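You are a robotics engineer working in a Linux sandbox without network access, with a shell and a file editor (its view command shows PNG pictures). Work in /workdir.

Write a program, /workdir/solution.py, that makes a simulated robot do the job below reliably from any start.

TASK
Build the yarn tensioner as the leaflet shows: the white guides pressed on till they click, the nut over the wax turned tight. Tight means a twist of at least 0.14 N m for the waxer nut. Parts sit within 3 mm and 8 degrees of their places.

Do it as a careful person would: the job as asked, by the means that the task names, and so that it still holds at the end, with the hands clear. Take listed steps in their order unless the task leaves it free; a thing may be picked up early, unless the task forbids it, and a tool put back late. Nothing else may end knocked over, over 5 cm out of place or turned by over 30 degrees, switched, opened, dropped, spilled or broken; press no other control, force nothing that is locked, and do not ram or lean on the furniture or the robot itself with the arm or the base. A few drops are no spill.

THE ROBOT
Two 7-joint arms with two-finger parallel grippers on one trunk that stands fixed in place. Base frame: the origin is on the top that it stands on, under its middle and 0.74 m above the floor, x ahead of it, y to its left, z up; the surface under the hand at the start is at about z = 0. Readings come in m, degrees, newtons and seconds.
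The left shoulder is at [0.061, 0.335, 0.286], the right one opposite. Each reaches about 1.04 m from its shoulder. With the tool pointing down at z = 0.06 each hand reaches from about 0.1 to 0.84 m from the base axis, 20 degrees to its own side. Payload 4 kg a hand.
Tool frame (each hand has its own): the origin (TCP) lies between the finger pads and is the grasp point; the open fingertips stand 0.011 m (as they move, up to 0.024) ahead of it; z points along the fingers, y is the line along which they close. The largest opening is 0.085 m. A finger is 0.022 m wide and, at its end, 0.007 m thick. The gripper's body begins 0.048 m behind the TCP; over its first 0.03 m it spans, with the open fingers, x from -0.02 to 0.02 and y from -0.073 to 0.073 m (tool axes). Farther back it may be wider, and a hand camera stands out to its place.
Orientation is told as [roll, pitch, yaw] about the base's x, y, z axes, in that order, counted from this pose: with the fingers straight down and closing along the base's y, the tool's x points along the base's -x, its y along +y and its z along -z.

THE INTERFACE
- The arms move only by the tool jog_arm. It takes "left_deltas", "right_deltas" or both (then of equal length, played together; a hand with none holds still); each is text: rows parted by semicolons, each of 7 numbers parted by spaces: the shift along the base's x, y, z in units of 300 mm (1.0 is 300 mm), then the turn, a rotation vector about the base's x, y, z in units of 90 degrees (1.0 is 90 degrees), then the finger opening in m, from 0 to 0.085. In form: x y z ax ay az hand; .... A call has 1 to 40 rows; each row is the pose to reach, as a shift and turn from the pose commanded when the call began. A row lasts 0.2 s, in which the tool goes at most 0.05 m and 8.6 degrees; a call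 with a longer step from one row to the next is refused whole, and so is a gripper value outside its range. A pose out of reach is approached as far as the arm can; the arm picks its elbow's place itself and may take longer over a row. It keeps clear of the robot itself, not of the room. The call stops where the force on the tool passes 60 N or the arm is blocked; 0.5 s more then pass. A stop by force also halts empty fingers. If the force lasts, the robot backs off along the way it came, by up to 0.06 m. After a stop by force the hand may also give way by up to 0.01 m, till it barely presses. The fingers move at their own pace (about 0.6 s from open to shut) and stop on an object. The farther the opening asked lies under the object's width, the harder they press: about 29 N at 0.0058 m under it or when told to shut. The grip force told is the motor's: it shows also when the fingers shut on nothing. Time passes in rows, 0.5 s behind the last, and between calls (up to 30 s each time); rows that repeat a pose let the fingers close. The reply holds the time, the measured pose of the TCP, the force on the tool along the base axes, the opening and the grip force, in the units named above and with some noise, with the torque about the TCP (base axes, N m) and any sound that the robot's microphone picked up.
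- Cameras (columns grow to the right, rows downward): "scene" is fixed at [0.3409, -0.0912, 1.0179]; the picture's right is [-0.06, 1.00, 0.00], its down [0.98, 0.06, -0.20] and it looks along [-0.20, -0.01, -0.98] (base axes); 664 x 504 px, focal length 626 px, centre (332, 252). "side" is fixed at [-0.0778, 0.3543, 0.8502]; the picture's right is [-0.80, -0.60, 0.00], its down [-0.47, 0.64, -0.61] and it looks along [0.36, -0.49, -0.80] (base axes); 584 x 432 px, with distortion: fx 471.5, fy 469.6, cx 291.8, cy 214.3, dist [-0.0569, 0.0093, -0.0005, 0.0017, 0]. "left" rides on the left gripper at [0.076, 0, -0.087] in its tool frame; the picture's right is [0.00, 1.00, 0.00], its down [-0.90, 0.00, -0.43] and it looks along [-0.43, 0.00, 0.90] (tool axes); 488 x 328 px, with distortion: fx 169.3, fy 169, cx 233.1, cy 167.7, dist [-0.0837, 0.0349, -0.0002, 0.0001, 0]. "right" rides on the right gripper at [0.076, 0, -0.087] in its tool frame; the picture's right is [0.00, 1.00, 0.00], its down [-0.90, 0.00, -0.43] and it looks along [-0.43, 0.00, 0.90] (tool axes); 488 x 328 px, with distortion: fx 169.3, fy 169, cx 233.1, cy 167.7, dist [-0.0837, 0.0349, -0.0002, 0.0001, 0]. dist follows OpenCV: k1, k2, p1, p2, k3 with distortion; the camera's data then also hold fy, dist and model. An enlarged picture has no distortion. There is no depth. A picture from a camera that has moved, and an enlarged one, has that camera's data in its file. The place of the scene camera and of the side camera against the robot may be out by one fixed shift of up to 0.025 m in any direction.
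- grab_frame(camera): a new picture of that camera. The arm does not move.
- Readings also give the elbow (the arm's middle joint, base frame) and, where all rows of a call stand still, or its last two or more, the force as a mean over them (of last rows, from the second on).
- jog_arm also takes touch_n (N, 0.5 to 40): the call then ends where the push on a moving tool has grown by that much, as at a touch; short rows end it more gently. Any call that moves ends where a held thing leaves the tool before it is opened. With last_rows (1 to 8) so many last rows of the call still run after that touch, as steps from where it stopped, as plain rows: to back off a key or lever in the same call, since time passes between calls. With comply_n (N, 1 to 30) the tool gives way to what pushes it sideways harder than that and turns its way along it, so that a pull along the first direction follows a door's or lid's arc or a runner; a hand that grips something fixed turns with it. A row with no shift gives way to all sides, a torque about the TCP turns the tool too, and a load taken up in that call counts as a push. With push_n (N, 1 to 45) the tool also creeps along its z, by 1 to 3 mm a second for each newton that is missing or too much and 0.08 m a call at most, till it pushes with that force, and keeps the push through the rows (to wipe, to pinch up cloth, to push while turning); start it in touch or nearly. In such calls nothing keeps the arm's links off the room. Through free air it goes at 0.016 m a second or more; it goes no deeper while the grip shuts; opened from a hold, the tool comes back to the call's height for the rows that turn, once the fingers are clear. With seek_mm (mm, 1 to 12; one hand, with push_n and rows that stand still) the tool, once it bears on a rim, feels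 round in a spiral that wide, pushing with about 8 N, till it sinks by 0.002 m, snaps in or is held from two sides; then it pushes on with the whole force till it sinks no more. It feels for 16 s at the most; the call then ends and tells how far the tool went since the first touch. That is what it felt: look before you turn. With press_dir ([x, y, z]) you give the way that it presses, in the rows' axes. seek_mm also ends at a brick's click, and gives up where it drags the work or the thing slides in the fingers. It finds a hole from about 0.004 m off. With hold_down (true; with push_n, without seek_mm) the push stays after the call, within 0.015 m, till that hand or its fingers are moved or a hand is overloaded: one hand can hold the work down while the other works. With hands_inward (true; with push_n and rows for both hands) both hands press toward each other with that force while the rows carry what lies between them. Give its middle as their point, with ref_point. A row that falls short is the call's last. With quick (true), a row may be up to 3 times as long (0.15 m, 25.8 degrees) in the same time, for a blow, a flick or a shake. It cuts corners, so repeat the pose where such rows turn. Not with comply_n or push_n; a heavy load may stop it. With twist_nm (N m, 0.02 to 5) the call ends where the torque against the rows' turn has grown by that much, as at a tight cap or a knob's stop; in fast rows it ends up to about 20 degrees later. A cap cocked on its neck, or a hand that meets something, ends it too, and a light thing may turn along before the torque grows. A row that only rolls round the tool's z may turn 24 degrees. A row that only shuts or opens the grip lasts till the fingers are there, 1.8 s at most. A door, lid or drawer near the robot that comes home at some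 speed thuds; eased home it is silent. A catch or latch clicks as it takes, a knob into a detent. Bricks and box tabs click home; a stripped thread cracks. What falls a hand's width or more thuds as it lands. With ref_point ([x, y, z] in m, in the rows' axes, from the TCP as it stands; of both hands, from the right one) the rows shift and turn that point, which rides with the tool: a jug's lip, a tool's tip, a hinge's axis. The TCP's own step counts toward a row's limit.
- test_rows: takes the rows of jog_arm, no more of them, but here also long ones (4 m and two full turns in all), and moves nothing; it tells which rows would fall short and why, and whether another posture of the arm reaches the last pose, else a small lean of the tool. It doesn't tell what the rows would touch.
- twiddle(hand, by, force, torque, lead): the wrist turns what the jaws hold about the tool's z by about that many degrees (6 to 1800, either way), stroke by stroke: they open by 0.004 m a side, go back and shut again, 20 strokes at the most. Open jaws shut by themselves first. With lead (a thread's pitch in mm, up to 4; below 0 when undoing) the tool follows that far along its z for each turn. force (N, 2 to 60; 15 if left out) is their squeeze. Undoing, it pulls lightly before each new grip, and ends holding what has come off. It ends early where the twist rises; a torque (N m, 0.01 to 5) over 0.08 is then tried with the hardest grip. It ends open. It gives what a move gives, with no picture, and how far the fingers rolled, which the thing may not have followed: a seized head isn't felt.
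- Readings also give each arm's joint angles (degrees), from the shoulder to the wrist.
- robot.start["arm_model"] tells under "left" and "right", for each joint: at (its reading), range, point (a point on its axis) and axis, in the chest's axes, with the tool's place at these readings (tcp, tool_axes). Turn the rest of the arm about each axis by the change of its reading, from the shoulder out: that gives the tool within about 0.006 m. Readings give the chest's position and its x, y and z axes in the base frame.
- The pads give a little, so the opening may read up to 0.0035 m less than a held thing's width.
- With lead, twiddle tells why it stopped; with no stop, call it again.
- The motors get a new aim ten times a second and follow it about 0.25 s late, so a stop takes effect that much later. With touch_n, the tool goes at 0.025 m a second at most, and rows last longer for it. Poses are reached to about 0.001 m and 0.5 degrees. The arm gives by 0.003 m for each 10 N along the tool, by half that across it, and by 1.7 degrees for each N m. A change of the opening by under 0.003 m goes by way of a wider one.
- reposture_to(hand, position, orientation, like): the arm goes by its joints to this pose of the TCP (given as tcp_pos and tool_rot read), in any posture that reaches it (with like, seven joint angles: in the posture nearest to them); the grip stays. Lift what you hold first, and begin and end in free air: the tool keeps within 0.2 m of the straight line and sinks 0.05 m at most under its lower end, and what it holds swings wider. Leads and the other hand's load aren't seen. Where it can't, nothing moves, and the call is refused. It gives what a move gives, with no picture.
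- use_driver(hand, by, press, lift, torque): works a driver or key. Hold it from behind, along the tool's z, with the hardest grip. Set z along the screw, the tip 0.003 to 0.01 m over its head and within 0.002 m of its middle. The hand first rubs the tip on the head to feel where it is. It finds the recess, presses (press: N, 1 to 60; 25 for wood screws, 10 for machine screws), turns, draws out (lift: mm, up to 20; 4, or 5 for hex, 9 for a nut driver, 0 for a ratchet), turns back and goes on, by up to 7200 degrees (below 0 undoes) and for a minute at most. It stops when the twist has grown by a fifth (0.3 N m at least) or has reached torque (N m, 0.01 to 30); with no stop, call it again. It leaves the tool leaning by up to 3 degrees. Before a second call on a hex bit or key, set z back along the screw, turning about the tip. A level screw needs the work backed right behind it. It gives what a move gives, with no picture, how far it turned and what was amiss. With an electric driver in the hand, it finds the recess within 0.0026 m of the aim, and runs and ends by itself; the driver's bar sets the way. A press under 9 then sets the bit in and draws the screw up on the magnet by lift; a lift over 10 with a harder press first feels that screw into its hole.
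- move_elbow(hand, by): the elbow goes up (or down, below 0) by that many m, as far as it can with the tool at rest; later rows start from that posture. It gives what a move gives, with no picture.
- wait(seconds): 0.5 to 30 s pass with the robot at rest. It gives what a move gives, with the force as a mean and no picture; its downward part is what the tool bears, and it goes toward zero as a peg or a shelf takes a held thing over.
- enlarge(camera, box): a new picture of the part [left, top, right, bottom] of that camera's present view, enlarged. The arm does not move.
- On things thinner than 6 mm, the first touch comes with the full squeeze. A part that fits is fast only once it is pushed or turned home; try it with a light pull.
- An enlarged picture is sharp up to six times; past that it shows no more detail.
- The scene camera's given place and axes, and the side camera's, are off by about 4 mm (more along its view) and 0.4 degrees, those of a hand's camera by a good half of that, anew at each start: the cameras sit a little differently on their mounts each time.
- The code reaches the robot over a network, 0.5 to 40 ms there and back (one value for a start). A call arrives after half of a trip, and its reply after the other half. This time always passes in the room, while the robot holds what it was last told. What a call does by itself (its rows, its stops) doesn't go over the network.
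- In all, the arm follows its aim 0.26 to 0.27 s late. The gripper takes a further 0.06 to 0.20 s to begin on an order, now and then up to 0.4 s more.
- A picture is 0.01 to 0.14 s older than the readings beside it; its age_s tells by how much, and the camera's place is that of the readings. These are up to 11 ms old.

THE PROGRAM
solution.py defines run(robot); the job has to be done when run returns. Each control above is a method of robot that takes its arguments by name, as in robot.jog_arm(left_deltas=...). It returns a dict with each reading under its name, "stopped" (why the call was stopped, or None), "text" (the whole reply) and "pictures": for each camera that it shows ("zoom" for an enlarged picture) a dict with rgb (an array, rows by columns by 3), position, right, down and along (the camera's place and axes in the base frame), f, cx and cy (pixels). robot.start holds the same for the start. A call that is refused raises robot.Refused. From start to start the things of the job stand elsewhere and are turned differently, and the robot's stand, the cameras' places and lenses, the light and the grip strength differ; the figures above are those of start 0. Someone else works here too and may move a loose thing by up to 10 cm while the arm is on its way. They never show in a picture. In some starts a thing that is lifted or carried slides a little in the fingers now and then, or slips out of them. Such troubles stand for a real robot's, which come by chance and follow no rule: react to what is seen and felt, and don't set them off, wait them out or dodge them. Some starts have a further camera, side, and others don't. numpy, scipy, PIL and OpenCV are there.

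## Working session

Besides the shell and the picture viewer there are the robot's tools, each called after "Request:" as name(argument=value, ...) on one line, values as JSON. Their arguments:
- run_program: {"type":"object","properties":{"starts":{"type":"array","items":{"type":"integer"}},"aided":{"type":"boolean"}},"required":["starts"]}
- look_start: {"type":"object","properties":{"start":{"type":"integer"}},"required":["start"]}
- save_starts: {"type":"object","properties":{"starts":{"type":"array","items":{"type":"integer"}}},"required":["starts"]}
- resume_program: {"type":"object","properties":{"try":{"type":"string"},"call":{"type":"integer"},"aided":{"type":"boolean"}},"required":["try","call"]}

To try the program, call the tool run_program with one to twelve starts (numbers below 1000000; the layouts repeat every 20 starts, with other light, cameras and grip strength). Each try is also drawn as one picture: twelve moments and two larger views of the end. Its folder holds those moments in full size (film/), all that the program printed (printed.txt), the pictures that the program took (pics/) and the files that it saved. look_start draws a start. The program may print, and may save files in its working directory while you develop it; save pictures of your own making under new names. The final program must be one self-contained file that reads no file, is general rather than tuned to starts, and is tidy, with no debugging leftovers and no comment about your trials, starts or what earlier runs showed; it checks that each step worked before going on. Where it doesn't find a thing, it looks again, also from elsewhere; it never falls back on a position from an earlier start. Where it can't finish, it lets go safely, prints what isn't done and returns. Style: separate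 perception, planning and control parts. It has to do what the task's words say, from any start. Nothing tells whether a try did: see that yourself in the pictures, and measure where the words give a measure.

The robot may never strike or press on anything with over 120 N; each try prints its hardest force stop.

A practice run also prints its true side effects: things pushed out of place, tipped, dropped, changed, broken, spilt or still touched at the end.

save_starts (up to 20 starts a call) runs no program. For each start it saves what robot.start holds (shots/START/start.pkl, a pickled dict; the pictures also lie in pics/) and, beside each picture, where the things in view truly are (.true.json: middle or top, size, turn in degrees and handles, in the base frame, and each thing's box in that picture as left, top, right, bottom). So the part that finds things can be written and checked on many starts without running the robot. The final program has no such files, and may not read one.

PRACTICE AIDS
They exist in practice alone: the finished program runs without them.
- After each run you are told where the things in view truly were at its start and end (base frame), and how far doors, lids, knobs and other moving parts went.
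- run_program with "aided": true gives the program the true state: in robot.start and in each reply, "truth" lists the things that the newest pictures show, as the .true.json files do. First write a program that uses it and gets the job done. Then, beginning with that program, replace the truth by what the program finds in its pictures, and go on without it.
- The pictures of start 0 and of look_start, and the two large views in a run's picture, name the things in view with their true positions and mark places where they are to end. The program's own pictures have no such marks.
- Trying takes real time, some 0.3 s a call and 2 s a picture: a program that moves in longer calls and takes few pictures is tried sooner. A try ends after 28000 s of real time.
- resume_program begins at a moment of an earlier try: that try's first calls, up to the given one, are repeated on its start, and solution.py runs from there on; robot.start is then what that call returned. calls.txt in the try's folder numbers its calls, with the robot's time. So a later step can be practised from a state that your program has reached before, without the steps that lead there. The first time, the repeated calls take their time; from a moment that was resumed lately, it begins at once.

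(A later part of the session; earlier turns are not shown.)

```bash
cd /workdir/dev; cat make.sh; cat a_geometry.py b_shapes.py b_parts.py
```

```text
#!/bin/bash
cd /workdir/dev; cat a_geometry.py b_shapes.py b_parts.py d_view.py d_find.py c_kin.py e_plan.py f_control.py g_job.py > final.py
if [ "$1" = final ]; then cp final.py ../solution.py; else cat final.py z_dev.py > ../solution.py; fi
python -c "import ast;ast.parse(open('/workdir/solution.py').read())"
"""Builds the yarn tensioner of the leaflet with a two-armed robot.

The file has five parts: the geometry of the job, perception (pictures to poses), planning
(poses to collision-free motions), control (motions to robot calls) and the job itself.
Lengths are in m and angles in degrees, in the robot's base frame unless a name says otherwise.
"""
from collections import deque
from contextlib import suppress
from dataclasses import dataclass, field
from functools import cached_property, lru_cache
from itertools import islice, product

import cv2
import numpy as np
from numpy.lib.stride_tricks import sliding_window_view
from scipy.linalg import block_diag
from scipy.sparse.csgraph import dijkstra
from scipy.spatial.transform import Rotation

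# ======================================================================================
# Geometry
# ======================================================================================

MM = 0.001
UP = np.array([0.0, 0.0, 1.0])
TOOL_DOWN = np.diag([-1.0, 1.0, -1.0])
HANDS = ("left", "right")


def unit(v):
    v = np.asarray(v, float)
    return v / np.maximum(np.linalg.norm(v, axis=-1, keepdims=True), 1e-12)


def turn(axis, degrees):
    """Rotation matrix (or a stack of them) about an axis."""
    return Rotation.from_rotvec(np.multiply.outer(np.radians(degrees), unit(axis))).as_matrix()


def turn_between(a, b):
    """The smallest rotation that takes direction a to direction b."""
    axis = np.cross(a, b)
    if np.linalg.norm(axis) < 1e-9:
        axis = frame_about(a)[:, 0]
    return turn(axis, angle_between(a, b))


def angle_between(a, b):
    return np.degrees(np.arccos(np.clip(np.sum(unit(a) * unit(b), axis=-1), -1, 1)))


def turn_size(a, b):
    """The angle of the rotation between two orientations."""
    return np.degrees(Rotation.from_matrix(a @ np.swapaxes(b, -1, -2)).magnitude())


def heading(degrees):
    a = np.radians(degrees)
    return np.stack([np.cos(a), np.sin(a), np.zeros_like(a)], axis=-1)


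def frame_about(z, x_hint=None):
    """A right-handed frame with the given z axis and its x axis nearest to the hint."""
    z = unit(z)
    if x_hint is None:
        x_hint = np.eye(3)[np.argmin(np.abs(z))]
    y = unit(np.cross(z, x_hint))
    return np.column_stack([np.cross(y, z), y, z])


@dataclass(frozen=True)
class Pose:
    """A rigid placement: position p and rotation matrix R."""
    p: np.ndarray
    R: np.ndarray

    def __matmul__(self, other):
        return Pose(self.p + self.R @ other.p, self.R @ other.R)

    def inverse(self):
        return Pose(-self.R.T @ self.p, self.R.T)

    def apply(self, points):
        return np.asarray(points) @ self.R.T + self.p

    def local(self, points):
        return (np.asarray(points) - self.p) @ self.R

    def shifted(self, by):
        return Pose(self.p + by, self.R)

    @property
    def axis(self):
        return self.R[:, 2]


IDENTITY = Pose(np.zeros(3), np.eye(3))


def spun(degrees):
    """The pose that only turns about z."""
    return Pose(np.zeros(3), turn(UP, degrees))




class Block:
    """A box along its frame's axes, given by its x, y and z ranges in mm.

    crispness tells how much its edges count in a fit."""

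    def __init__(self, x, y, z, crispness=1.0):
        self.crispness = crispness
        self.low, self.high = np.sort(np.array([x, y, z], float) * MM).T
        self.middle, self.half = (self.low + self.high) / 2, (self.high - self.low) / 2

    def distance(self, points):
        out = np.abs(points - self.middle) - self.half
        return np.linalg.norm(np.maximum(out, 0), axis=-1) + np.minimum(out.max(axis=-1), 0)

    def hides(self, points, eye, grown=-0.1 * MM):
        """Whether the box, grown a little, stands between each point and the eye."""
        ray = eye - points + 1e-12
        a, b = (self.low - grown - points) / ray, (self.high + grown - points) / ray
        enter, leave = np.minimum(a, b).max(axis=-1), np.maximum(a, b).min(axis=-1)
        return (enter < leave) & (leave > 0) & (enter < 1) & (self.half.min() + grown > 0)

    def edges(self, eye, spacing):
        """Points on the box's edges, their directions and the length that each stands for."""
        for along in np.flatnonzero(self.half > 0):
            count = int(np.ceil(2 * self.half[along] / spacing))
            steps = (np.arange(count) + 0.5) / count * 2 - 1
            signs = [[0] if i == along or self.half[i] == 0 else [-1, 1] for i in range(3)]
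            for corner in product(*signs):
                points = self.middle + self.half * (corner + np.outer(steps, np.eye(3)[along]))
                yield (points, np.tile(np.eye(3)[along], (count, 1)),
                       self.crispness * 2 * self.half[along] / count)

    def skin(self, spacing):
        """Points that cover the box's surface."""
        lines = [np.linspace(a, b, int(np.ceil((b - a) / spacing)) + 1)
                 for a, b in zip(self.low, self.high)]
        points = np.stack(np.meshgrid(*lines), axis=-1).reshape(-1, 3)
        return points[self.distance(points) > -1e-9]


class Lathe:
    """A turned solid about an upright axis at x, from its (radius, height) outline in mm.

    The outline runs from the bottom's middle outward, up, and back in. Its corners show as lines
    in a picture, except for the plain ones, which show only against the background."""
    CELL = 0.2 * MM

    def __init__(self, outline, x=0.0, plain=()):
        self.outline, self.at = np.array(outline, float) * MM, np.array([x * MM, 0.0, 0.0])
        self.plain = plain
        self.radius = self.outline[:, 0].max()
        self.bottom, self.top = self.outline[:, 1].min(), self.outline[:, 1].max()
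        cells = np.round((self.outline - [0, self.bottom]) / self.CELL).astype(np.int32)
        self.section = cv2.fillPoly(np.zeros(cells.max(axis=0)[::-1] + 2, np.uint8), [cells], 1)
        self.section = cv2.erode(np.pad(self.section, ((1, 1), (0, 0))), np.ones((3, 3), np.uint8))

    def distance(self, points):
        """Distance from the cylinder that just holds the solid."""
        local = points - self.at
        side = np.hypot(local[..., 0], local[..., 1]) - self.radius
        end = np.maximum(local[..., 2] - self.top, self.bottom - local[..., 2])
        return np.hypot(np.maximum(side, 0), np.maximum(end, 0)) + np.minimum(
            np.maximum(side, end), 0)

    def hides(self, points, eye):
        """Whether the solid stands between each point and the eye."""
        middle = self.at + UP * (self.bottom + self.top) / 2
        size = np.hypot(self.radius, (self.top - self.bottom) / 2)
        ray, hidden = unit(eye - points), np.zeros(len(points), bool)
        nearest = np.sum((middle - points) * ray, axis=1)
        near = np.linalg.norm(points + ray * nearest[:, None] - middle, axis=1) < size
        steps = np.maximum(nearest[near, None] + np.arange(-size, size, 0.7 * MM), 0)
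        x, y, z = np.moveaxis(points[near, None] - self.at + steps[..., None] * ray[near, None],
                              -1, 0)
        rows = np.clip((z - self.bottom) / self.CELL + 1.5, 0, self.section.shape[0] - 1)
        columns = np.minimum(np.hypot(x, y) / self.CELL + 0.5, self.section.shape[1] - 1)
        hidden[near] = self.section[rows.astype(int), columns.astype(int)].any(axis=1)
        return hidden

    def edges(self, eye, spacing):
        """Points on the creases and on the silhouette, as for a block."""
        eye = eye - self.at
        off, bearing = max(np.hypot(*eye[:2]), 1e-6), np.degrees(np.arctan2(eye[1], eye[0]))
        runs = np.roll(self.outline, -1, axis=0) - self.outline
        normals = unit(runs[:, ::-1] * [1, -1])
        for i, (radius, z) in enumerate(self.outline):
            if radius == 0:
                continue
            count = 4 * int(np.ceil(np.pi * radius / spacing / 2))
            angles = (np.arange(count) + 0.5) * 360 / count
            facing = [n[0] * (off * np.cos(np.radians(angles)) - radius) + n[1] * (eye[2] - z) > 0
                      for n in (normals[i - 1], normals[i])]
            angles = bearing + angles[facing[0] ^ facing[1] if i in self.plain
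                                      else facing[0] | facing[1]]
            yield (self.at + radius * heading(angles) + z * UP, heading(angles + 90),
                   2 * np.pi * radius / count)
            grazing = normals[i, 0] * radius + normals[i, 1] * (z - eye[2])
            if abs(grazing) < normals[i, 0] * off:
                count = int(np.ceil(np.linalg.norm(runs[i]) / spacing))
                r, h = (self.outline[i] + np.outer(np.arange(count) + 0.5, runs[i] / count)).T
                for side in (-1, 1):
                    out = heading(bearing + side * np.degrees(
                        np.arccos(grazing / (normals[i, 0] * off))))
                    yield (self.at + np.outer(r, out) + np.outer(h, UP),
                           np.tile(unit(runs[i, 0] * out + runs[i, 1] * UP), (count, 1)),
                           np.linalg.norm(runs[i]) / count)


class Shape:
    """A rigid thing made of solids; spacing (mm) is how closely its edges are sampled."""

    def __init__(self, *solids, spacing):
        self.solids, self.spacing = solids, spacing * MM

    def distance(self, points):
        return np.min([solid.distance(points) for solid in self.solids], axis=0)

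    def hides(self, points, eye):
        return np.any([solid.hides(points, eye) for solid in self.solids], axis=0)

    def edges(self, eye):
        """The edge points seen from the eye, their directions and their lengths as seen."""
        pieces = [piece for solid in self.solids for piece in solid.edges(eye, self.spacing)]
        points, directions = (np.concatenate([piece[i] for piece in pieces]) for i in (0, 1))
        lengths = np.concatenate([np.full(len(piece[0]), piece[2]) for piece in pieces])
        lengths *= np.linalg.norm(np.cross(directions, unit(eye - points)), axis=1)
        seen = ~self.hides(points, eye)
        return points[seen], directions[seen], lengths[seen]


# ======================================================================================
# The things of the job
# ======================================================================================

@dataclass(frozen=True, eq=False)
class Kind:
    """A sort of part. Its frame lies in its middle, with z pointing up once it is in place.

    colour holds the mean and the spread of its lightness, redness and blueness against the bench;
    band is the stretch of its axis (mm) that is full width, for the pads to hold; mouth is the
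    height (mm) at which its hole begins."""
    name: str
    outline: list
    colour: tuple
    band: tuple
    mouth: float
    reversible: bool = False
    plain: tuple = ()

    @cached_property
    def body(self):
        return Lathe(self.outline, plain=self.plain)

    @cached_property
    def shape(self):
        return Shape(self.body, spacing=1.5 if self.body.radius > 15 * MM else 1.0)

    @cached_property
    def skin(self):
        """Points that cover the part's surface."""
        corners = self.body.outline
        section = np.concatenate([
            np.linspace(a, b, int(np.linalg.norm(b - a) / (4 * MM)) + 1, endpoint=False)
            for a, b in zip(corners, np.roll(corners, -1, axis=0))])
        around = heading(np.arange(0, 360, 15))
        return (section[:, :1, None] * around + section[:, 1:, None] * UP).reshape(-1, 3)

    @property
    def width(self):
        return 2 * self.body.radius


def ring(radius, height, bore, mouth, chamfer):
    """The outline of a ring that is alike at both ends."""
    h, lead = height / 2, mouth - bore
    half = [(bore, h - lead), (mouth, h), (radius - chamfer, h), (radius, h - chamfer)]
    return [(r, -z) for r, z in half] + half[::-1]


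BRASS = ((-0.1, 0.17, -0.37), (0.35, 0.05, 0.11))
GUIDE = Kind("porcelain guide",
             [(3.3, -17), (4.2, -18), (8.8, -18), (9, -3), (7.3, -1.5), (6.7, 0.5), (7.3, 2.5),
              (9, 4), (9, 14.5), (8.4, 16.5), (6.8, 17.7), (5, 18), (0, 18), (0, -3), (3.3, -3)],
             ((0.36, 0.02, -0.01), (0.17, 0.03, 0.03)), (-17, 14.5), -18,
             plain=(4, 5, 6, 7, 8, 9, 10, 11, 14))
CUP = Kind("brass cup",
           [(3.55, -3.9), (4.15, -5), (19.1, -5), (19.95, -3.9), (19.85, 5), (17.9, 5),
            (17.9, -2.3), (4.2, -2.3), (3.55, -3.1)], BRASS, (-4, 5), -5)
DISC = Kind("steel disc", [(r, -z) for r, z in CUP.outline[::-1]],
            ((0.23, 0.0, 0.04), (0.27, 0.03, 0.045)), (-5, 4), 2.3)
RED = Kind("red weight", ring(11, 15, 3.55, 4.4, 0.4),
           ((-0.12, 0.55, -0.01), (0.18, 0.12, 0.04)), (-7, 7), -7.5, reversible=True)
BLUE = Kind("blue weight", ring(11, 23, 3.55, 4.4, 0.4),
            ((-0.1, -0.15, 0.35), (0.18, 0.04, 0.07)), (-11, 11), -11.5, reversible=True)
WAX = Kind("wax roll", [(0, -9), (18.2, -9), (19, -8), (19, 8), (18.2, 9), (0, 9)],
           ((0.25, 0.1, -0.37), (0.2, 0.025, 0.06)), (-8, 8), -9, reversible=True)
COVER = Kind("wax cover", ring(17, 10, 6.75, 7.7, 0.45),
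             ((-0.48, 0.01, 0.05), (0.15, 0.025, 0.03)), (-4.5, 4.5), -5, reversible=True)
NUT = Kind("waxer nut", [(3.45, -6.3), (4.3, -7.5), (8, -7.5), (8, -3), (12.95, -3), (12.95, 7.5),
                         (4.3, 7.5), (3.45, 6.3)], BRASS, (-3, 7.5), -7.5)
KINDS = (GUIDE, DISC, CUP, RED, BLUE, WAX, COVER, NUT)
FASTENED = (GUIDE, NUT)
WAX_HOLE = Shape(*(Block((-half, half), (-half, half), (z, z))
                   for half, z in ((5.8, 9.0), (4.85, 8.0))), spacing=0.5)

# The bed's frame lies on the bench under its middle, with x toward the waxer; sizes in mm.
PLATE = 16.0
FAR_PIN, OUTER_POST, MIDDLE_POST, WAXER, NEAR_PIN = -121.05, -62.1, 3.0, 67.1, 122.1
PIN_TIP, POST_TIP, STUD_TIP = 35.0, 64.0, 61.5


def round_post(x, boss, tip):
    return (Lathe([(0, PLATE), (11, PLATE), (11, boss), (0, boss)], x),
            Lathe([(0, boss), (3, boss), (3, tip - 3), (1.2, tip), (0, tip)], x, plain=(1, 2)))


BED = Shape(Block((-139.6, 139.6), (-39.8, 39.8), (2, 13.6), 0.3),
            Block((-70.1, 10.1), (-35.7, -26.3), (16.3, 16.3), 2.0),
            *round_post(FAR_PIN, 20, PIN_TIP), *round_post(NEAR_PIN, 20, PIN_TIP),
            *round_post(OUTER_POST, 27, POST_TIP), *round_post(MIDDLE_POST, 27, POST_TIP),
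            Lathe([(0, PLATE), (16, PLATE), (16, 26.8), (0, 26.8)], WAXER),
            Block((WAXER - 4.5, WAXER + 4.5), (-4.5, 4.5), (26.8, 53)),
            Lathe([(0, 53), (2.8, 53), (2.8, 60), (2, STUD_TIP), (0, STUD_TIP)], WAXER,
                  plain=(1, 2)), spacing=3.0)
BED_PLATE = Block((-140, 140), (-40, 40), (0, PLATE))
BOARD = Block((-90, 90), (-125, 125), (0, 9))
BED_COLOUR = ((-0.34, -0.095, -0.01), (0.15, 0.035, 0.03))
BOARD_COLOUR = ((-0.09, -0.08, 0.12), (0.2, 0.03, 0.035))
PAPER_COLOUR = ((0.55, 0.02, 0.01), (0.2, 0.04, 0.04))


@dataclass(frozen=True, eq=False)
class Seat:
    """The place of a part on the bed: its middle, and the tip of the post it goes over (mm)."""
    kind: Kind
    where: str
    x: float
    height: float
    tip: float

    def __str__(self):
        return f"the {self.kind.name} on the {self.where}"

    @property
    def pose(self):
        return Pose(np.array([self.x, 0, self.height]) * MM, np.eye(3))

    @cached_property
    def solid(self):
        return Lathe([(r, z + self.height) for r, z in self.kind.outline], self.x, self.kind.plain)

    @property
    def travel(self):
        """How far the part goes down from where its hole meets the tip."""
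        return (self.tip - self.height - self.kind.mouth) * MM


STEPS = (Seat(GUIDE, "pin by the outer post", FAR_PIN, 38.0, PIN_TIP),
         Seat(GUIDE, "pin by the waxer", NEAR_PIN, 38.0, PIN_TIP),
         Seat(DISC, "outer post", OUTER_POST, 24.7, POST_TIP),
         Seat(DISC, "middle post", MIDDLE_POST, 24.7, POST_TIP),
         Seat(CUP, "outer post", OUTER_POST, 34.7, POST_TIP),
         Seat(CUP, "middle post", MIDDLE_POST, 34.7, POST_TIP),
         Seat(RED, "outer post", OUTER_POST, 39.9, POST_TIP),
         Seat(BLUE, "middle post", MIDDLE_POST, 43.9, POST_TIP),
         Seat(WAX, "square post", WAXER, 36.0, STUD_TIP),
         Seat(COVER, "square post", WAXER, 50.0, STUD_TIP),
         Seat(NUT, "waxer's stud", WAXER, 62.5, STUD_TIP))

# The leaflet's frame lies in the middle of its lower edge, with y away from the robot.
LEAFLET_HEM = Block((-210, 210), (0, 10), (0, 0))
LEAFLET_LEAN = Pose(np.zeros(3), turn([1, 0, 0], -28))
LEAFLET = Block((-215, 215), (0, 250), (0, 305))
WALLS = (Block((216, 999), (-999, 999), (0, 999)), Block((-999, 999), (-999, -630), (0, 999)),
         Block((-34, 999), (-999, 999), (740, 999)))
BENCH = Block((-999, 1999), (-1999, 1999), (-99, 0))
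MAST = (Lathe([(0, 0), (52, 0), (52, 80), (0, 80)]), Block((-40, 72), (-32, 32), (70, 115)),
        Lathe([(0, 0), (30, 0), (30, 1100), (0, 1100)]))
ARM_FOOT = Lathe([(0, 0), (52, 0), (52, 335), (0, 335)])

HAND_BODY = (Block((-36, 36), (-38, 38), (-135, -80)), Block((30, 105), (-16, 16), (-125, -80)),
             Block((0, 92), (-50, 50), (-162, -133)))
PALM = np.outer([-0.09, -0.13], UP)
OPEN = 0.085


def fingertip(opening):
    """How far the fingertips stand ahead of the TCP."""
    return np.interp(opening, [0.02, 0.04, 0.06, OPEN], [0.0239, 0.0224, 0.0187, 0.0109])


def finger_blocks(opening):
    """The pads, the fingers and their linkage in the tool frame."""
    gap, tip = opening / 2 / MM, fingertip(opening) / MM
    parts = [(11, gap, gap + 7.5, tip - 38, tip), (8, gap + 7, gap + 15, tip - 40, tip - 4),
             (20, gap, gap + 31, tip - 62, tip - 40), (20, 0, 58 + 0.36 * gap, -95, tip - 62)]
    return [Block((-x, x), (side * inner, side * outer), (back, front))
            for x, inner, outer, back, front in parts for side in (-1, 1)]


def clearance(obstacles, clouds, radii=0.0, enough=0.03):
    """How far each cloud of balls stays from the obstacles, told up to enough.

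    Obstacles are (solid, pose, gap) triples; their gaps are counted as part of them."""
    middles = clouds.mean(axis=1)
    sizes = np.max(np.linalg.norm(clouds - middles[:, None], axis=2) + radii, axis=1)
    least = np.zeros(len(clouds)) + enough
    for solid, pose, gap in obstacles:
        near = solid.distance(pose.local(middles)) - sizes - gap < least
        if near.any():
            distances = solid.distance(pose.local(clouds[near])) - radii - gap
            least[near] = np.minimum(least[near], distances.min(axis=1))
    return least


@dataclass(eq=False)
class Part:
    """A part at a pose; credibility tells, from 0 to about 1, how well pictures bore it out."""
    kind: Kind
    pose: Pose
    credibility: float = 0.0

    @property
    def skin(self):
        return self.pose.apply(self.kind.skin)

    @property
    def endwise(self):
        """For a part given in the tool frame: whether the pads bear on its ends."""
        return abs(self.pose.axis[1]) > 0.7

    @property
    def span(self):
        """For a part given in the tool frame: how wide it is between the pads."""
        return 2 * self.kind.body.top if self.endwise else self.kind.width

    def overlaps(self, other):
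        core = self.pose.apply(0.6 * self.kind.skin)
        return other.kind.body.distance(other.pose.local(core)).min() < 0


@dataclass
class Scene:
    """What is known of the bench: where things lie, and which seats of the bed are filled."""
    feet: list
    leaflet: Pose = None
    bed: Pose = None
    boards: list = field(default_factory=list)
    loose: list = field(default_factory=list)
    built: list = field(default_factory=list)
    failed_grasps: list = field(default_factory=list)

    def missing(self, kind):
        """How many parts of a kind are neither built in nor known to lie somewhere."""
        return (sum(seat.kind is kind for seat in STEPS)
                - sum(thing.kind is kind for thing in self.built + self.loose))

    def on_bench(self, point):
        return point[0] > -0.04 and point[1] - self.leaflet.p[1] < 0.65

    def slabs(self):
        return [(BOARD, pose) for pose in self.boards] + [(BED_PLATE, self.bed)] * bool(self.bed)

    def resting(self, kind, pose):
        """The pose raised or lowered till the part just touches the bench, a board or the bed."""
        skin = pose.apply(0.98 * kind.skin)
        ground = np.zeros(len(skin))
        for block, at in self.slabs():
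            over = np.all(np.abs(at.local(skin)[:, :2]) < block.half[:2], axis=1)
            ground[over] = np.maximum(ground[over], block.high[2])
        return pose.shifted(UP * np.max(ground - skin[:, 2]))

    def room(self):
        """The obstacles that are large and never move."""
        solids = [(solid, IDENTITY) for solid in MAST] + [(ARM_FOOT, at) for at in self.feet]
        if self.leaflet:
            solids += [(LEAFLET, self.leaflet @ LEAFLET_LEAN)]
            solids += [(wall, IDENTITY.shifted(self.leaflet.p)) for wall in WALLS]
        return [(solid, pose, 10 * MM) for solid, pose in solids]

    def ground(self):
        return [(solid, pose, 1.3 * MM) for solid, pose in [(BENCH, IDENTITY)] + self.slabs()]

    def bed_shape(self, but=None):
        """The bed with what has been built on it."""
        return Shape(*BED.solids, *(seat.solid for seat in self.built if seat is not but),
                     spacing=BED.spacing / MM)

    def obstacles(self, but=None):
        posts = self.bed_shape().solids[2:] if self.bed else ()
        return (self.room() + self.ground() + [(solid, self.bed, 1.0 * MM) for solid in posts]
                + [(part.kind.body, part.pose, 2.5 * MM) for part in self.loose if part is not but])
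```

```bash
cd /workdir/dev; cat d_view.py; 
```

```text
# ======================================================================================
# Perception
# ======================================================================================

def nudged(pose, twist):
    """The pose shifted by twist[:3] and turned about its own origin by twist[3:] (radians)."""
    return Pose(pose.p + twist[:3], Rotation.from_rotvec(twist[3:]).as_matrix() @ pose.R)


def twist_between(old, new):
    return np.concatenate([new.p - old.p, Rotation.from_matrix(new.R @ old.R.T).as_rotvec()])


def leeway(shift, rotation, R=np.eye(3)):
    """The information matrix of a pose known to so many mm and degrees along the axes R."""
    weights = 1 / np.concatenate([np.multiply(shift, MM * np.ones(3)),
                                  np.radians(rotation) * np.ones(3)]) ** 2
    axes = np.kron(np.eye(2), R)
    return axes @ np.diag(weights) @ axes.T


@dataclass
class Mount:
    """What is known of a hand camera: how it sits off its given place, in its own axes, and
    what colour the bench has in its pictures."""
    error: np.ndarray = field(default_factory=lambda: np.zeros(6))
    information: np.ndarray = field(default_factory=lambda: leeway(2.0, 0.22))
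    bench: np.ndarray = field(default_factory=lambda: np.zeros(3))


def camera_pose(picture):
    axes = np.column_stack([picture[name] for name in ("right", "down", "along")])
    return Pose(np.array(picture["position"]), Rotation.from_matrix(axes).as_matrix())


class View:
    """One undistorted picture of a hand camera, with the pose of the hand that took it."""

    def __init__(self, picture, mount, tool, opening):
        self.rgb, self.mount, self.tool = picture["rgb"], mount, tool
        self.fingers = finger_blocks(opening)
        self.f, self.centre = picture["f"], np.array([picture["cx"], picture["cy"]]) - 0.5
        self.given = camera_pose(picture)
        self.tones = cv2.GaussianBlur(self.rgb.astype(np.float32) + 30, (0, 0), 0.7)

    @property
    def camera(self):
        return self.given @ nudged(Pose(np.zeros(3), np.eye(3)), self.mount.error)

    def project(self, points):
        local = self.camera.local(points)
        return self.centre + self.f * local[..., :2] / np.maximum(local[..., 2:], 1e-6)

    def pixel_size(self, points):
        """The length that a pixel spans at these points."""
        return np.abs(self.camera.local(points)[..., 2]) / self.f

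    def sees(self, points, border=2):
        """Whether the points lie in the picture and not behind the fingers."""
        pixels, size = self.project(points), np.array(self.rgb.shape[1::-1]) - 1
        seen = np.all((pixels > border) & (pixels < size - border), axis=-1)
        local, eye = self.tool.local(points[seen]), self.tool.local(self.camera.p)
        seen[seen] = ~np.any([block.hides(local, eye, 1.2 * MM) for block in self.fingers], axis=0)
        return seen

    def tones_at(self, pixels):
        """Colours, lifted a little off black, at a two-dimensional array of pixels."""
        return cv2.remap(self.tones, pixels.astype(np.float32), None, cv2.INTER_LINEAR,
                         borderMode=cv2.BORDER_REPLICATE)


class EdgeSearch:
    """The picture edges found across a shape's predicted edges, up to reach to either side."""
    STEP, FAINT, PLAIN = 0.5, 0.004, 0.025

    def __init__(self, view, shape, pose, reach, screens=()):
        camera = view.camera
        points, directions, lengths = shape.edges(pose.local(camera.p))
        points, directions = pose.apply(points), directions @ pose.R.T
        seen = view.sees(points)
        for other, at in screens:
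            seen[seen] = ~other.hides(at.local(points[seen]), at.local(camera.p))
        self.points, self.weights = points[seen], lengths[seen] / shape.spacing
        if not seen.any():
            return
        local = camera.local(self.points)
        sheet = np.cross(local, directions[seen] @ camera.R)
        sheet /= np.maximum(np.linalg.norm(sheet[:, :2], axis=1, keepdims=True), 1e-12)
        self.pixel = local[:, 2] / view.f
        self.by_pose = np.hstack([sheet @ camera.R.T,
                                  np.cross(self.points - pose.p, sheet @ camera.R.T)])
        self.by_mount = -np.hstack([sheet, np.cross(local, sheet)])
        self.pixels, self.across = view.project(self.points), sheet[:, :2]
        self._find_edges(view, reach / self.pixel.min() + 3)

    def _find_edges(self, view, span):
        steps = np.arange(-span, span, self.STEP)
        line = self.pixels[:, None] + steps[:, None] * self.across[:, None]
        along = self.across[:, None, ::-1] * [-1, 1]
        before, on, after = (view.tones_at(line + 1.2 * k * along) for k in (-1, 0, 1))
        slope = np.gradient(before + on + after, axis=1) / (3 * self.STEP)
        slope, skew = (np.sqrt(np.mean(g ** 2, axis=2)) for g in (slope, (after - before) / 2.4))
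        left, middle, right = slope[:, :-2], slope[:, 1:-1], slope[:, 2:]
        strength = np.maximum((slope - 1.5 * skew) / on.mean(axis=2) - self.FAINT, 0)[:, 1:-1]
        peak = (middle > left) & (middle >= right)
        self.strength = peak * strength / (strength + self.PLAIN)
        nudge = peak * 0.5 * (left - right) / np.minimum(left - 2 * middle + right, -1e-9)
        self.offsets = (steps[1:-1] + self.STEP * nudge) * self.pixel[:, None]

    def pull(self, moved, blur):
        """Each point's remaining offset to the edges near it, its support, and its spread."""
        blur = np.hypot(blur, 0.5 * self.pixel)
        gaps = self.offsets - moved[:, None]
        votes = self.strength * np.exp(-0.5 * (gaps / blur[:, None]) ** 2)
        total = votes.sum(axis=1)
        return (votes * gaps).sum(axis=1) / (total + 1e-9), total / (total + 0.15), blur


@dataclass
class Fit:
    """A pose fitted to pictures; score tells how much of the shape's outline they show."""
    pose: Pose
    score: float


def fit_edges(shape, pose, views, known, blurs=(1.5, 0.7, 0.3), screens=(), calibrate=False):
    """Moves the shape from pose till its edges lie on those of the pictures.

    known is the information matrix of the first pose; blurs (mm) tell how far off an edge is
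    looked for in each pass; screens are (shape, pose) pairs that hide things behind them. With
    calibrate, the mounts of the cameras are fitted as well."""
    mounts = list({id(v.mount): v.mount for v in views}.values()) if calibrate else []
    first, errors = pose, [mount.error for mount in mounts]
    prior = block_diag(known, *(mount.information for mount in mounts))
    for blur in np.array(blurs) * MM:
        searches = [(v, EdgeSearch(v, shape, pose, 3 * blur, screens)) for v in views]
        searches = [(s, np.hstack([s.by_pose, *(s.by_mount * (m is v.mount) for m in mounts)]))
                    for v, s in searches if len(s.points)]
        if not searches:
            return Fit(first, 0.0)
        drift = np.concatenate([twist_between(first, pose),
                                *(m.error - e for m, e in zip(mounts, errors))])
        step = np.zeros(len(prior))
        for narrowing in np.geomspace(1, 0.6, 8):
            information, gradient, found = prior.copy(), -prior @ (drift + step), 0.0
            for search, slopes in searches:
                gaps, support, spread = search.pull(slopes @ step, blur * narrowing)
                weights = search.weights * support / (2 * spread) ** 2
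                information += slopes.T @ (weights[:, None] * slopes)
                gradient += slopes.T @ (weights * gaps)
                found += search.weights @ support
            step += 1.4 * np.linalg.solve(information, gradient)
        pose = nudged(pose, step[:6])
        for i, mount in enumerate(mounts, 1):
            mount.error = mount.error + step[6 * i:6 * i + 6]
    spread = np.linalg.inv(information)
    for i, mount in enumerate(mounts, 1):
        mount.information = np.linalg.inv(spread[6 * i:6 * i + 6, 6 * i:6 * i + 6])
    return Fit(pose, found / sum(s.weights.sum() for s, _ in searches))
```

```bash
cd /workdir/dev; cat d_find.py
```

```text
HOLE_SHADE = 0.12


def colour_of(tones):
    """Lightness, redness and blueness, as logarithms."""
    red, green, blue = np.moveaxis(np.log(np.maximum(tones, 1.0)), -1, 0)
    return np.stack([(red + green + blue) / 3, red - green, blue - green], axis=-1)


def likeness(colours, reference):
    """From 0 to 1, how well colours suit a (mean, spread) pair."""
    mean, spread = np.array(reference, np.float32)
    return 1 / (1 + (np.sum(((colours - mean) / spread) ** 2, axis=-1) / 6) ** 2)


def learn_bench_colour(views):
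    """Takes the commonest colour in these pictures of one camera for the bench's."""
    views[0].mount.bench = np.median(
        np.concatenate([colour_of(v.tones[::4, ::4]).reshape(-1, 3) for v in views]), axis=0)


def ridges(image, half):
    """What remains of an image where straight lines, 2 * half cells long, fit under it."""
    ends = np.round(half * heading(np.arange(0, 180, 10))[:, :2]).astype(int)
    lines = [cv2.line(np.zeros((2 * half + 1,) * 2, np.uint8), half + end, half - end, 1)
             for end in ends]
    return np.max([cv2.morphologyEx(image, cv2.MORPH_OPEN, line) for line in lines], axis=0)


class Map:
    """Pictures laid flat on a level plane over the bench; rows run along y, columns along x."""
    CORNER, CELL, SIZE = np.array([-0.08, -0.8]), 2 * MM, (420, 800)

    def __init__(self, views, height):
        self.height = height
        self.layers = [self._lay_flat(view) for view in views]
        self.weight = sum(weight for _, weight in self.layers)

    def _lay_flat(self, view):
        camera = view.camera
        lens = np.array([[view.f, 0, view.centre[0]], [0, view.f, view.centre[1]], [0, 0, 1]])
        rows, columns = np.mgrid[:view.rgb.shape[0]:4, :view.rgb.shape[1]:4] + 1.5
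        rays = unit(np.dstack([columns, rows, np.ones_like(rows)]) @ np.linalg.inv(lens).T
                    @ camera.R.T)
        quality = view.sees(camera.p + 0.3 * rays) * np.maximum(-rays[..., 2] - 0.4, 0) ** 2
        quality = cv2.resize(cv2.erode(quality.astype(np.float32), None), view.rgb.shape[1::-1])
        warp = lens @ camera.R.T @ np.column_stack([
            [self.CELL, 0, 0], [0, self.CELL, 0], [*self.CORNER, self.height] - camera.p])
        fine = max(self.CELL * view.f / camera.p[2] / 3, 0.3)
        colours = colour_of(cv2.GaussianBlur(view.tones, (0, 0), fine)) - view.mount.bench
        colours, weight = (cv2.warpPerspective(image.astype(np.float32), warp, self.SIZE,
                                               flags=cv2.INTER_LINEAR | cv2.WARP_INVERSE_MAP)
                           for image in (colours, quality))
        return (colours * (weight[..., None] > 0)).astype(np.float16), weight

    def place(self, cell):
        return np.array([*(self.CORNER + self.CELL * np.asarray(cell)), self.height])

    def mean(self, measure):
        """A measure of the colours, averaged over the pictures that show each place."""
        total = sum(measure(colours.astype(np.float32)) * weight for colours, weight in self.layers)
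        return total / (self.weight + 1e-4)

    def rectangles(self, block, colour, count, yaws=range(0, 180, 3)):
        """The poses at which the block's footprint best fills a patch of that colour."""
        seen = (self.weight > 1e-3).astype(np.float32)
        image = cv2.resize(np.dstack([seen * self.mean(lambda c: likeness(c, colour)), seen]),
                           None, fx=0.5, fy=0.5, interpolation=cv2.INTER_AREA)
        inner = np.round(block.half[:2] / self.CELL / 2).astype(int) * 2 + 1
        found, side = [], 460
        for yaw in yaws:
            R = turn(UP, yaw)[:2, :2]
            warp = np.column_stack([R, np.array(image.shape[1::-1]) / 2 - R @ [side / 2, side / 2]])
            turned = cv2.warpAffine(image, warp, (side, side),
                                    flags=cv2.INTER_LINEAR | cv2.WARP_INVERSE_MAP)
            inside, whole = (cv2.boxFilter(turned, -1, tuple(map(int, size)), normalize=False)
                             for size in (inner, inner + 8))
            score = (inside[..., 0] / (0.7 * inside[..., 1] + 0.3 * inner.prod())
                     - (whole - inside)[..., 0] / ((whole - inside)[..., 1] + 20))
            for _ in range(count):
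                _, best, _, cell = cv2.minMaxLoc(score)
                middle = self.place(2 * warp @ [*cell, 1] + 0.5) * [1, 1, 0]
                found.append((best, Pose(middle, turn(UP, yaw))))
                cv2.ellipse(score, cell, tuple(map(int, inner)), 0, 0, 360, -1, -1)
        chosen = []
        for score, pose in sorted(found, key=lambda item: -item[0]):
            if score > 0.2 and all(np.any(np.abs(other.local(pose.p)[:2]) > 1.8 * block.half[:2])
                                   for other in chosen):
                chosen.append(pose)
        return [pose.shifted(-pose.R @ (block.middle * [1, 1, 0])) for pose in chosen[:count]]

    def spots(self):
        """The places where something stands out from its surroundings, as a blob or by detail."""
        places = []
        for size, cap, blur, least in ((35, 0.4, 3, 0.07), (9, 0.15, 4, 0.013)):
            def contrast(colours):
                coded = np.clip(128 + colours * [110, 220, 220], 0, 255).astype(np.uint8)
                apart = cv2.absdiff(coded, cv2.medianBlur(coded, size)).astype(np.float32) / 110
                return np.clip(np.linalg.norm(apart, axis=2) - 0.02, 0, cap)

            salience = cv2.GaussianBlur(self.mean(contrast), (0, 0), blur)
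            salience -= 0.8 * ridges(salience, 20)
            peaks = (salience >= cv2.dilate(salience, np.ones((11, 11)))) & (salience > least)
            for cell in np.argwhere(peaks)[np.argsort(-salience[peaks])]:
                place = self.place(cell[::-1])
                if all(np.linalg.norm(place - other) > 10 * MM for other in places):
                    places.append(place)
        return places


def best_views(views, point, count):
    """The pictures that show a place whole and most sharply."""
    around = point + 0.028 * heading(np.arange(0, 360, 45))
    cost = [v.pixel_size(point) / max(unit(v.camera.p - point)[2], 0.1)
            / (v.sees(around).mean() + 1e-3) ** 4 for v in views]
    return [views[i] for i in np.argsort(cost)[:count] if views[i].sees(point[None])[0]]


class Patch:
    """The edges round a point, as a camera aimed at that point would show them."""
    PIXEL, HALF, REACH, BINS = 0.9 * MM, 48, 17, 8

    def __init__(self, view, point):
        self.eye, self.point = view.camera.p, point
        self.R = frame_about(point - self.eye)
        across = np.arange(-self.HALF, self.HALF + 1) * self.PIXEL
        places = point + np.dstack(np.meshgrid(across, across)) @ self.R[:, :2].T
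        fine = max(0.4 * self.PIXEL / view.pixel_size(point), 0.3)
        tones = cv2.remap(cv2.GaussianBlur(view.tones, (0, 0), fine),
                          view.project(places).astype(np.float32), None, cv2.INTER_LINEAR,
                          borderMode=cv2.BORDER_REPLICATE)
        self.colours = colour_of(tones) - view.mount.bench
        down, right = np.gradient(np.log(tones), axis=(0, 1))
        slopes = np.array([np.sqrt(np.mean((c * right + s * down) ** 2, axis=2))
                           for c, s, _ in heading(np.arange(self.BINS) * 180 / self.BINS)])
        slopes = np.maximum(slopes - 1.2 * np.roll(slopes, self.BINS // 2, axis=0) - 0.008, 0)
        edges = (view.sees(places) * slopes / (slopes + 0.04)).astype(np.float32)
        self.windows = sliding_window_view(edges, (2 * self.REACH + 1,) * 2, axis=(1, 2))

    @classmethod
    @lru_cache(maxsize=None)
    def templates(cls, kind):
        """The kind's outline for all directions of its axis, in the patch's axes and pixels."""
        axes, outlines, eye = [], [], np.array([0, 0, -0.3])
        for slant in np.arange(0, 91 if kind.reversible else 181, 10):
            R = turn([0, 1, 0], 180 - slant)
            points, directions, lengths = kind.shape.edges(R.T @ eye)
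            picks = np.searchsorted(np.cumsum(lengths), np.linspace(0, 0.99 * lengths.sum(), 100))
            points, directions = points[picks] @ R.T, directions[picks] @ R.T
            points = points / (1 - points[:, 2:] / eye[2]) / cls.PIXEL
            count = int(32 * np.sin(np.radians(slant))) + 1
            for spin in turn(UP, np.arange(count) * 360 / count):
                x, y, _ = (directions @ spin.T).T
                bins = np.round(np.arctan2(x, -y) / np.pi * cls.BINS).astype(int) % cls.BINS
                x, y, _ = np.round(points @ spin.T).astype(int).T + cls.HALF - cls.REACH
                axes.append(spin @ R[:, 2])
                outlines.append((bins, y, x))
        return np.array(axes), outlines

    def suits(self, kind):
        """Whether enough of the patch's middle has the kind's colour."""
        middle = slice(self.HALF - 14, self.HALF + 15)
        return np.mean(likeness(self.colours[middle, middle], kind.colour) > 0.5) > 0.1

    def match(self, kind):
        """For each direction of the kind's axis: the axis, the best place and its score."""
        axes, outlines = self.templates(kind)
        scores = np.array([self.windows[outline].mean(axis=0) for outline in outlines])
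        best = scores.reshape(len(scores), -1).argmax(axis=1)
        shifts = np.column_stack(np.unravel_index(best, scores.shape[1:])[::-1]) - self.REACH
        axes = axes @ self.R.T
        if kind.reversible:
            axes *= np.where(axes[:, 2:] < 0, -1, 1)
        return axes, self.point + self.PIXEL * shifts @ self.R[:, :2].T, scores.max(axis=(1, 2))


def colour_match(part, views):
    """From 0 to 1, how much of the part's surface has the kind's colour in the pictures."""
    kind, pose, shares = part.kind, part.pose, []
    for view in views:
        skin = kind.skin[::3][~kind.shape.hides(kind.skin[::3], pose.local(view.camera.p))]
        points = pose.apply(0.85 * skin)
        points = points[view.sees(points)]
        if len(points):
            colours = colour_of(view.tones_at(view.project(points)[None])) - view.mount.bench
            shares.append(likeness(colours, kind.colour).mean())
    return np.mean(shares) if shares else 0.0


def hole_at_foot(pose, views):
    """Above zero if the pictures show a guide's hole at its foot, below zero if at its head."""
    evidence, circle = 0.0, heading(np.arange(0, 360, 30))
    for view, end in product(views, (-1, 1)):
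        middle = pose.p + end * GUIDE.body.top * pose.axis
        facing = end * pose.axis @ unit(view.camera.p - middle)
        if facing > 0.25 and view.sees(middle[None])[0]:
            rings = middle + np.multiply.outer([1.7 * MM, 5.8 * MM], circle @ pose.R.T)
            inner, outer = np.median(colour_of(view.tones_at(view.project(rings)))[..., 0], axis=1)
            evidence -= end * facing * np.clip((outer - inner) / HOLE_SHADE - 1, -1, 1)
    return evidence


def squared(pose, views):
    """The wax roll's pose, spun till its x axis runs along a side of its square hole."""
    fits = [fit_edges(WAX_HOLE, pose @ spun(spin), views, leeway(0.5, (0.5, 0.5, 8), pose.R),
                      (0.6, 0.3, 0.2)) for spin in range(-45, 45, 15)]
    best = max(fits, key=lambda fit: fit.score)
    return Pose(pose.p, frame_about(pose.axis, best.pose.R[:, 0]))


def fit_loose(kind, pose, views):
    """Fits a part that rests on something; a nearly upright or level axis is taken to be so."""
    known = leeway((5, 5, 2), 0.2 if pose.axis[2] == 1 else 10)
    fit = fit_edges(kind.shape, pose, views, known, (1.6, 0.8))
    axis, slack = fit.pose.axis, 6.0
    if abs(axis[2]) > np.cos(np.radians(7)):
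        axis, slack = np.sign(axis[2]) * UP, 0.2
    elif abs(axis[2]) < np.sin(np.radians(6)):
        axis, slack = unit(axis * [1, 1, 0]), (0.2, 5, 0.2)
    if kind.reversible and axis[2] < 0 or kind is GUIDE and hole_at_foot(fit.pose, views) < -0.2:
        axis = -axis
    pose = Pose(fit.pose.p, frame_about(axis, UP if abs(axis[2]) < 0.9 else None))
    known = leeway(2.0, slack, pose.R[:, [1, 0, 2]])
    return fit_edges(kind.shape, pose, views, known, (0.7, 0.35))


def plausibility(part, scene):
    """About 1 for a part that can lie like that; less if it would float, sink in or topple."""
    gaps = clearance(scene.obstacles(but=part), part.skin[:, None]) + 1.3 * MM
    bearing = part.skin[gaps < gaps.min() + 2.5 * MM] - part.pose.p
    overhang = (bearing @ heading(np.arange(0, 360, 20)).T).min(axis=0).max()
    on_bed = BED_PLATE.distance(scene.bed.local(part.pose.p * [1, 1, 0])) < 1 * MM
    return (np.interp(abs(gaps.min()), [4 * MM, 20 * MM], [1, 0.5])
            * np.interp(overhang, [2 * MM, 6 * MM], [1, 0.8]) * (0.75 if on_bed else 1)
            * np.interp(part.pose.axis[2], [-0.3, -0.2, 0.99, 0.995], [0.9, 1, 1, 1.08]))


def recognise(kind, patch, views, scene):
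    """Parts of this kind at the poses that the patch suggests, each with its credibility."""
    axes, places, scores = patch.match(kind)
    upright = np.argmin(angle_between(axes, UP))
    tries = [(UP, places[upright])] if scores[upright] > max(0.55 * scores.max(), 0.12) else []
    for i in np.argsort(-scores):
        if len(tries) == 4 or scores[i] < max(0.8 * scores.max(), 0.15):
            break
        if all(angle_between(axes[i], axis) > (8 if axis is UP else 22) for axis, _ in tries):
            tries.append((axes[i], places[i]))
    for axis, place in tries:
        pose, ray = Pose(place, frame_about(axis)), place - patch.eye
        for _ in range(2):
            pose = pose.shifted(ray * (scene.resting(kind, pose).p - pose.p)[2] / ray[2])
        fit = fit_loose(kind, pose, views)
        part = Part(kind, fit.pose)
        part.credibility = (fit.score * (0.6 + 0.4 * colour_match(part, views))
                            * plausibility(part, scene))
        yield part


def examine(point, views, scene, kinds, patch_count=1, view_count=3):
    """The likeliest part of these kinds near a point, or None if nothing suggests one."""
    views = best_views(views, point, view_count)
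    patches = [Patch(view, point) for view in views]
    found = [part for kind in kinds if any(patch.suits(kind) for patch in patches)
             for patch in patches[:patch_count] for part in recognise(kind, patch, views, scene)]
    return max(found, key=lambda part: part.credibility, default=None)


def find_parts(views, scene):
    """Adds the missing parts that these pictures show to the scene; returns doubtful places."""
    kinds, guesses = [kind for kind in KINDS if scene.missing(kind) > 0], []
    for spot in Map(views, 12 * MM).spots():
        taken = scene.obstacles() + [(part.kind.body, part.pose, 8 * MM)
                                     for part in guesses if part.credibility > 0.5]
        if scene.on_bench(spot) and clearance(taken, spot[None, None] + UP * 7 * MM)[0] > 0:
            part = examine(spot, views, scene, kinds)
            guesses += [part] if part else []
    doubtful = []
    for part in sorted(guesses, key=lambda guess: -guess.credibility):
        if any(part.overlaps(other) for other in scene.loose):
            continue
        if part.credibility > 0.3 and scene.missing(part.kind) > 0:
            scene.loose.append(part)
        elif all(np.linalg.norm(part.pose.p - place) > 0.02 for place in doubtful):
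            doubtful.append(part.pose.p)
    return doubtful


def flat(shift, sink, rotation):
    """The leeway of something that lies flat: mm across, mm in height, degrees about upright."""
    return leeway((shift, shift, sink), (0.2, 0.2, rotation))


def margin_contrast(leaflet, views):
    """How much lighter than their surroundings the leaflet's lower, left and right margins are."""
    page, half, run = leaflet @ LEAFLET_LEAN, LEAFLET_HEM.half[0], np.linspace(0.05, 0.95, 20)
    contrasts = []
    for start, way, outward in (((-half, 0, 0), (2 * half, 0, 0), (0, 0, -1)),
                                ((-half, 0, 0), (0, 0, 0.12), (-1, 0, 0)),
                                ((half, 0, 0), (0, 0, 0.12), (1, 0, 0))):
        pairs = page.apply(start + np.outer(run, way) + np.multiply.outer(
            [[-4 * MM], [8 * MM]], outward))
        steps = [0.0]
        for view in views:
            seen = pairs[:, view.sees(pairs).all(axis=0)]
            if seen.size:
                inner, outer = colour_of(view.tones_at(view.project(seen)))[..., 0]
                steps.extend(np.clip(inner - outer, -0.3, 0.3))
        contrasts.append(np.mean(steps))
    return sum(contrasts)


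def find_leaflet(views):
    """The leaflet's pose, from the white lines that may be its lower margin, or None."""
    poses = [hem.shifted(hem.R @ [across, back, 0])
             for hem in Map(views, 0.0).rectangles(LEAFLET_HEM, PAPER_COLOUR, 5, range(-110, -69))
             for across, back in product(np.arange(-0.06, 0.061, 0.005), (-0.002, 0.002))]
    contrasts = [margin_contrast(pose, views) for pose in poses]
    return poses[np.argmax(contrasts)] if max(contrasts, default=0) > 0.4 else None


def find_boards(views):
    return [fit_edges(Shape(BOARD, spacing=8), pose, best_views(views, pose.p, 6),
                      flat(6, 0.1, 2), (4, 2, 1)).pose
            for pose in Map(views, 9 * MM).rectangles(BOARD, BOARD_COLOUR, 2)]


def find_bed(views, scene):
    """The bed's pose from no knowledge of it, or None."""
    fits = [fit_edges(scene.bed_shape(), pose @ spun(way), best_views(views, pose.p, 4),
                      flat(8, 0.5, 3), (4, 2, 1))
            for pose in Map(views, PLATE * MM).rectangles(BED_PLATE, BED_COLOUR, 2)
            for way in (0, 180)]
    best = max(fits, key=lambda fit: fit.score, default=None)
    return best.pose if best and best.score > 0.42 else None


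def fit_bed(views, scene, screens=(), calibrate=False):
    """Measures the bed near where it was last seen, looking wider if it is not quite there."""
    shape = scene.bed_shape()
    fits = []
    for shift, blurs in ((2, (1.2, 0.6, 0.3)), (10, (4, 2.2, 1.2, 0.6, 0.3))):
        if calibrate and shift < 10:
            continue
        fits.append(fit_edges(shape, scene.bed, views, flat(shift, 1.5, shift / 2), blurs,
                              screens, calibrate))
        if fits[-1].score > 0.55:
            break
    return max(fits, key=lambda fit: fit.score)


def fit_again(part, view, scene):
    """The part's pose as one more picture shows it, or None if it is no longer there."""
    fit = fit_edges(part.kind.shape, part.pose, [view], leeway((1.5, 1.5, 0.8), 0.3),
                    (1.6, 0.8, 0.35), [(scene.bed_shape(), scene.bed)])
    near = np.linalg.norm(fit.pose.p - part.pose.p) < 5 * MM
    return fit.pose if near and fit.score > 0.4 else None


def between_pads(load):
    """A part in the tool frame as the closing pads leave it: in their middle and along them."""
    pose = load.pose
    axis = pose.axis * ([0, 1, 0] if load.endwise else [1, 0, 1])
    return Part(load.kind, Pose(pose.p * [1, 0, 1], turn_between(pose.axis, axis) @ pose.R))


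def fit_held(load, view):
    """Measures a part in the fingers; load has its last known pose in the tool frame.

    The pads let it float a little sideways. If it is not found so, it is looked for as having
    slid or swung between them."""
    kind, pose, (ahead, sideways, _) = load.kind, view.tool @ load.pose, view.tool.R.T

    def fit_from(start, slide, swing):
        axes = frame_about(view.tool.axis if load.endwise else start.axis, sideways)
        known = leeway((1.0, slide, 2 * slide), (swing, 0.5, 0.5), axes)
        return fit_edges(kind.shape, start, [view], known, (1.2, 0.6, 0.3))

    best = max((fit_from(pose.shifted(sideways * (y - load.pose.p[1])), 0.7, 2.0)
                for y in (-1.6 * MM, 0.0, 1.6 * MM)), key=lambda fit: fit.score)
    if best.score < 0.53:
        fits = [fit_from(Pose(best.pose.p + ahead * across * MM - UP * down * MM,
                              turn(sideways, swing) @ pose.R), 2.0, 8.0)
                for across, down, swing in product((-4, 0, 4), (-3, 2, 7), (-15, 0, 15))]
        best = max([best] + [fit for fit in fits if fit.score > max(best.score + 0.08, 0.45)],
                   key=lambda fit: fit.score)
    pose = squared(best.pose, [view]) if kind is WAX else best.pose
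    return Part(kind, view.tool.inverse() @ pose, best.score)


def find_on_post(seat, views, scene):
    """The seat's part if it sits on its post at any height, else None."""
    screens, found = [(scene.bed_shape(but=seat), scene.bed)], []
    for rise in np.arange(0, seat.travel + 2 * MM, 4 * MM):
        fit = fit_edges(seat.kind.shape, (scene.bed @ seat.pose).shifted(UP * rise), views,
                        leeway((0.5, 0.5, 2.5), (1.5, 1.5, 0.5)), (1.2, 0.6, 0.35), screens)
        part = Part(seat.kind, fit.pose)
        part.credibility = fit.score * (0.6 + 0.4 * colour_match(part, views)) * (
            1.0 if rise else 1.1)
        found.append(part)
    best = max(found, key=lambda part: part.credibility)
    return best if best.credibility > 0.4 else None
```

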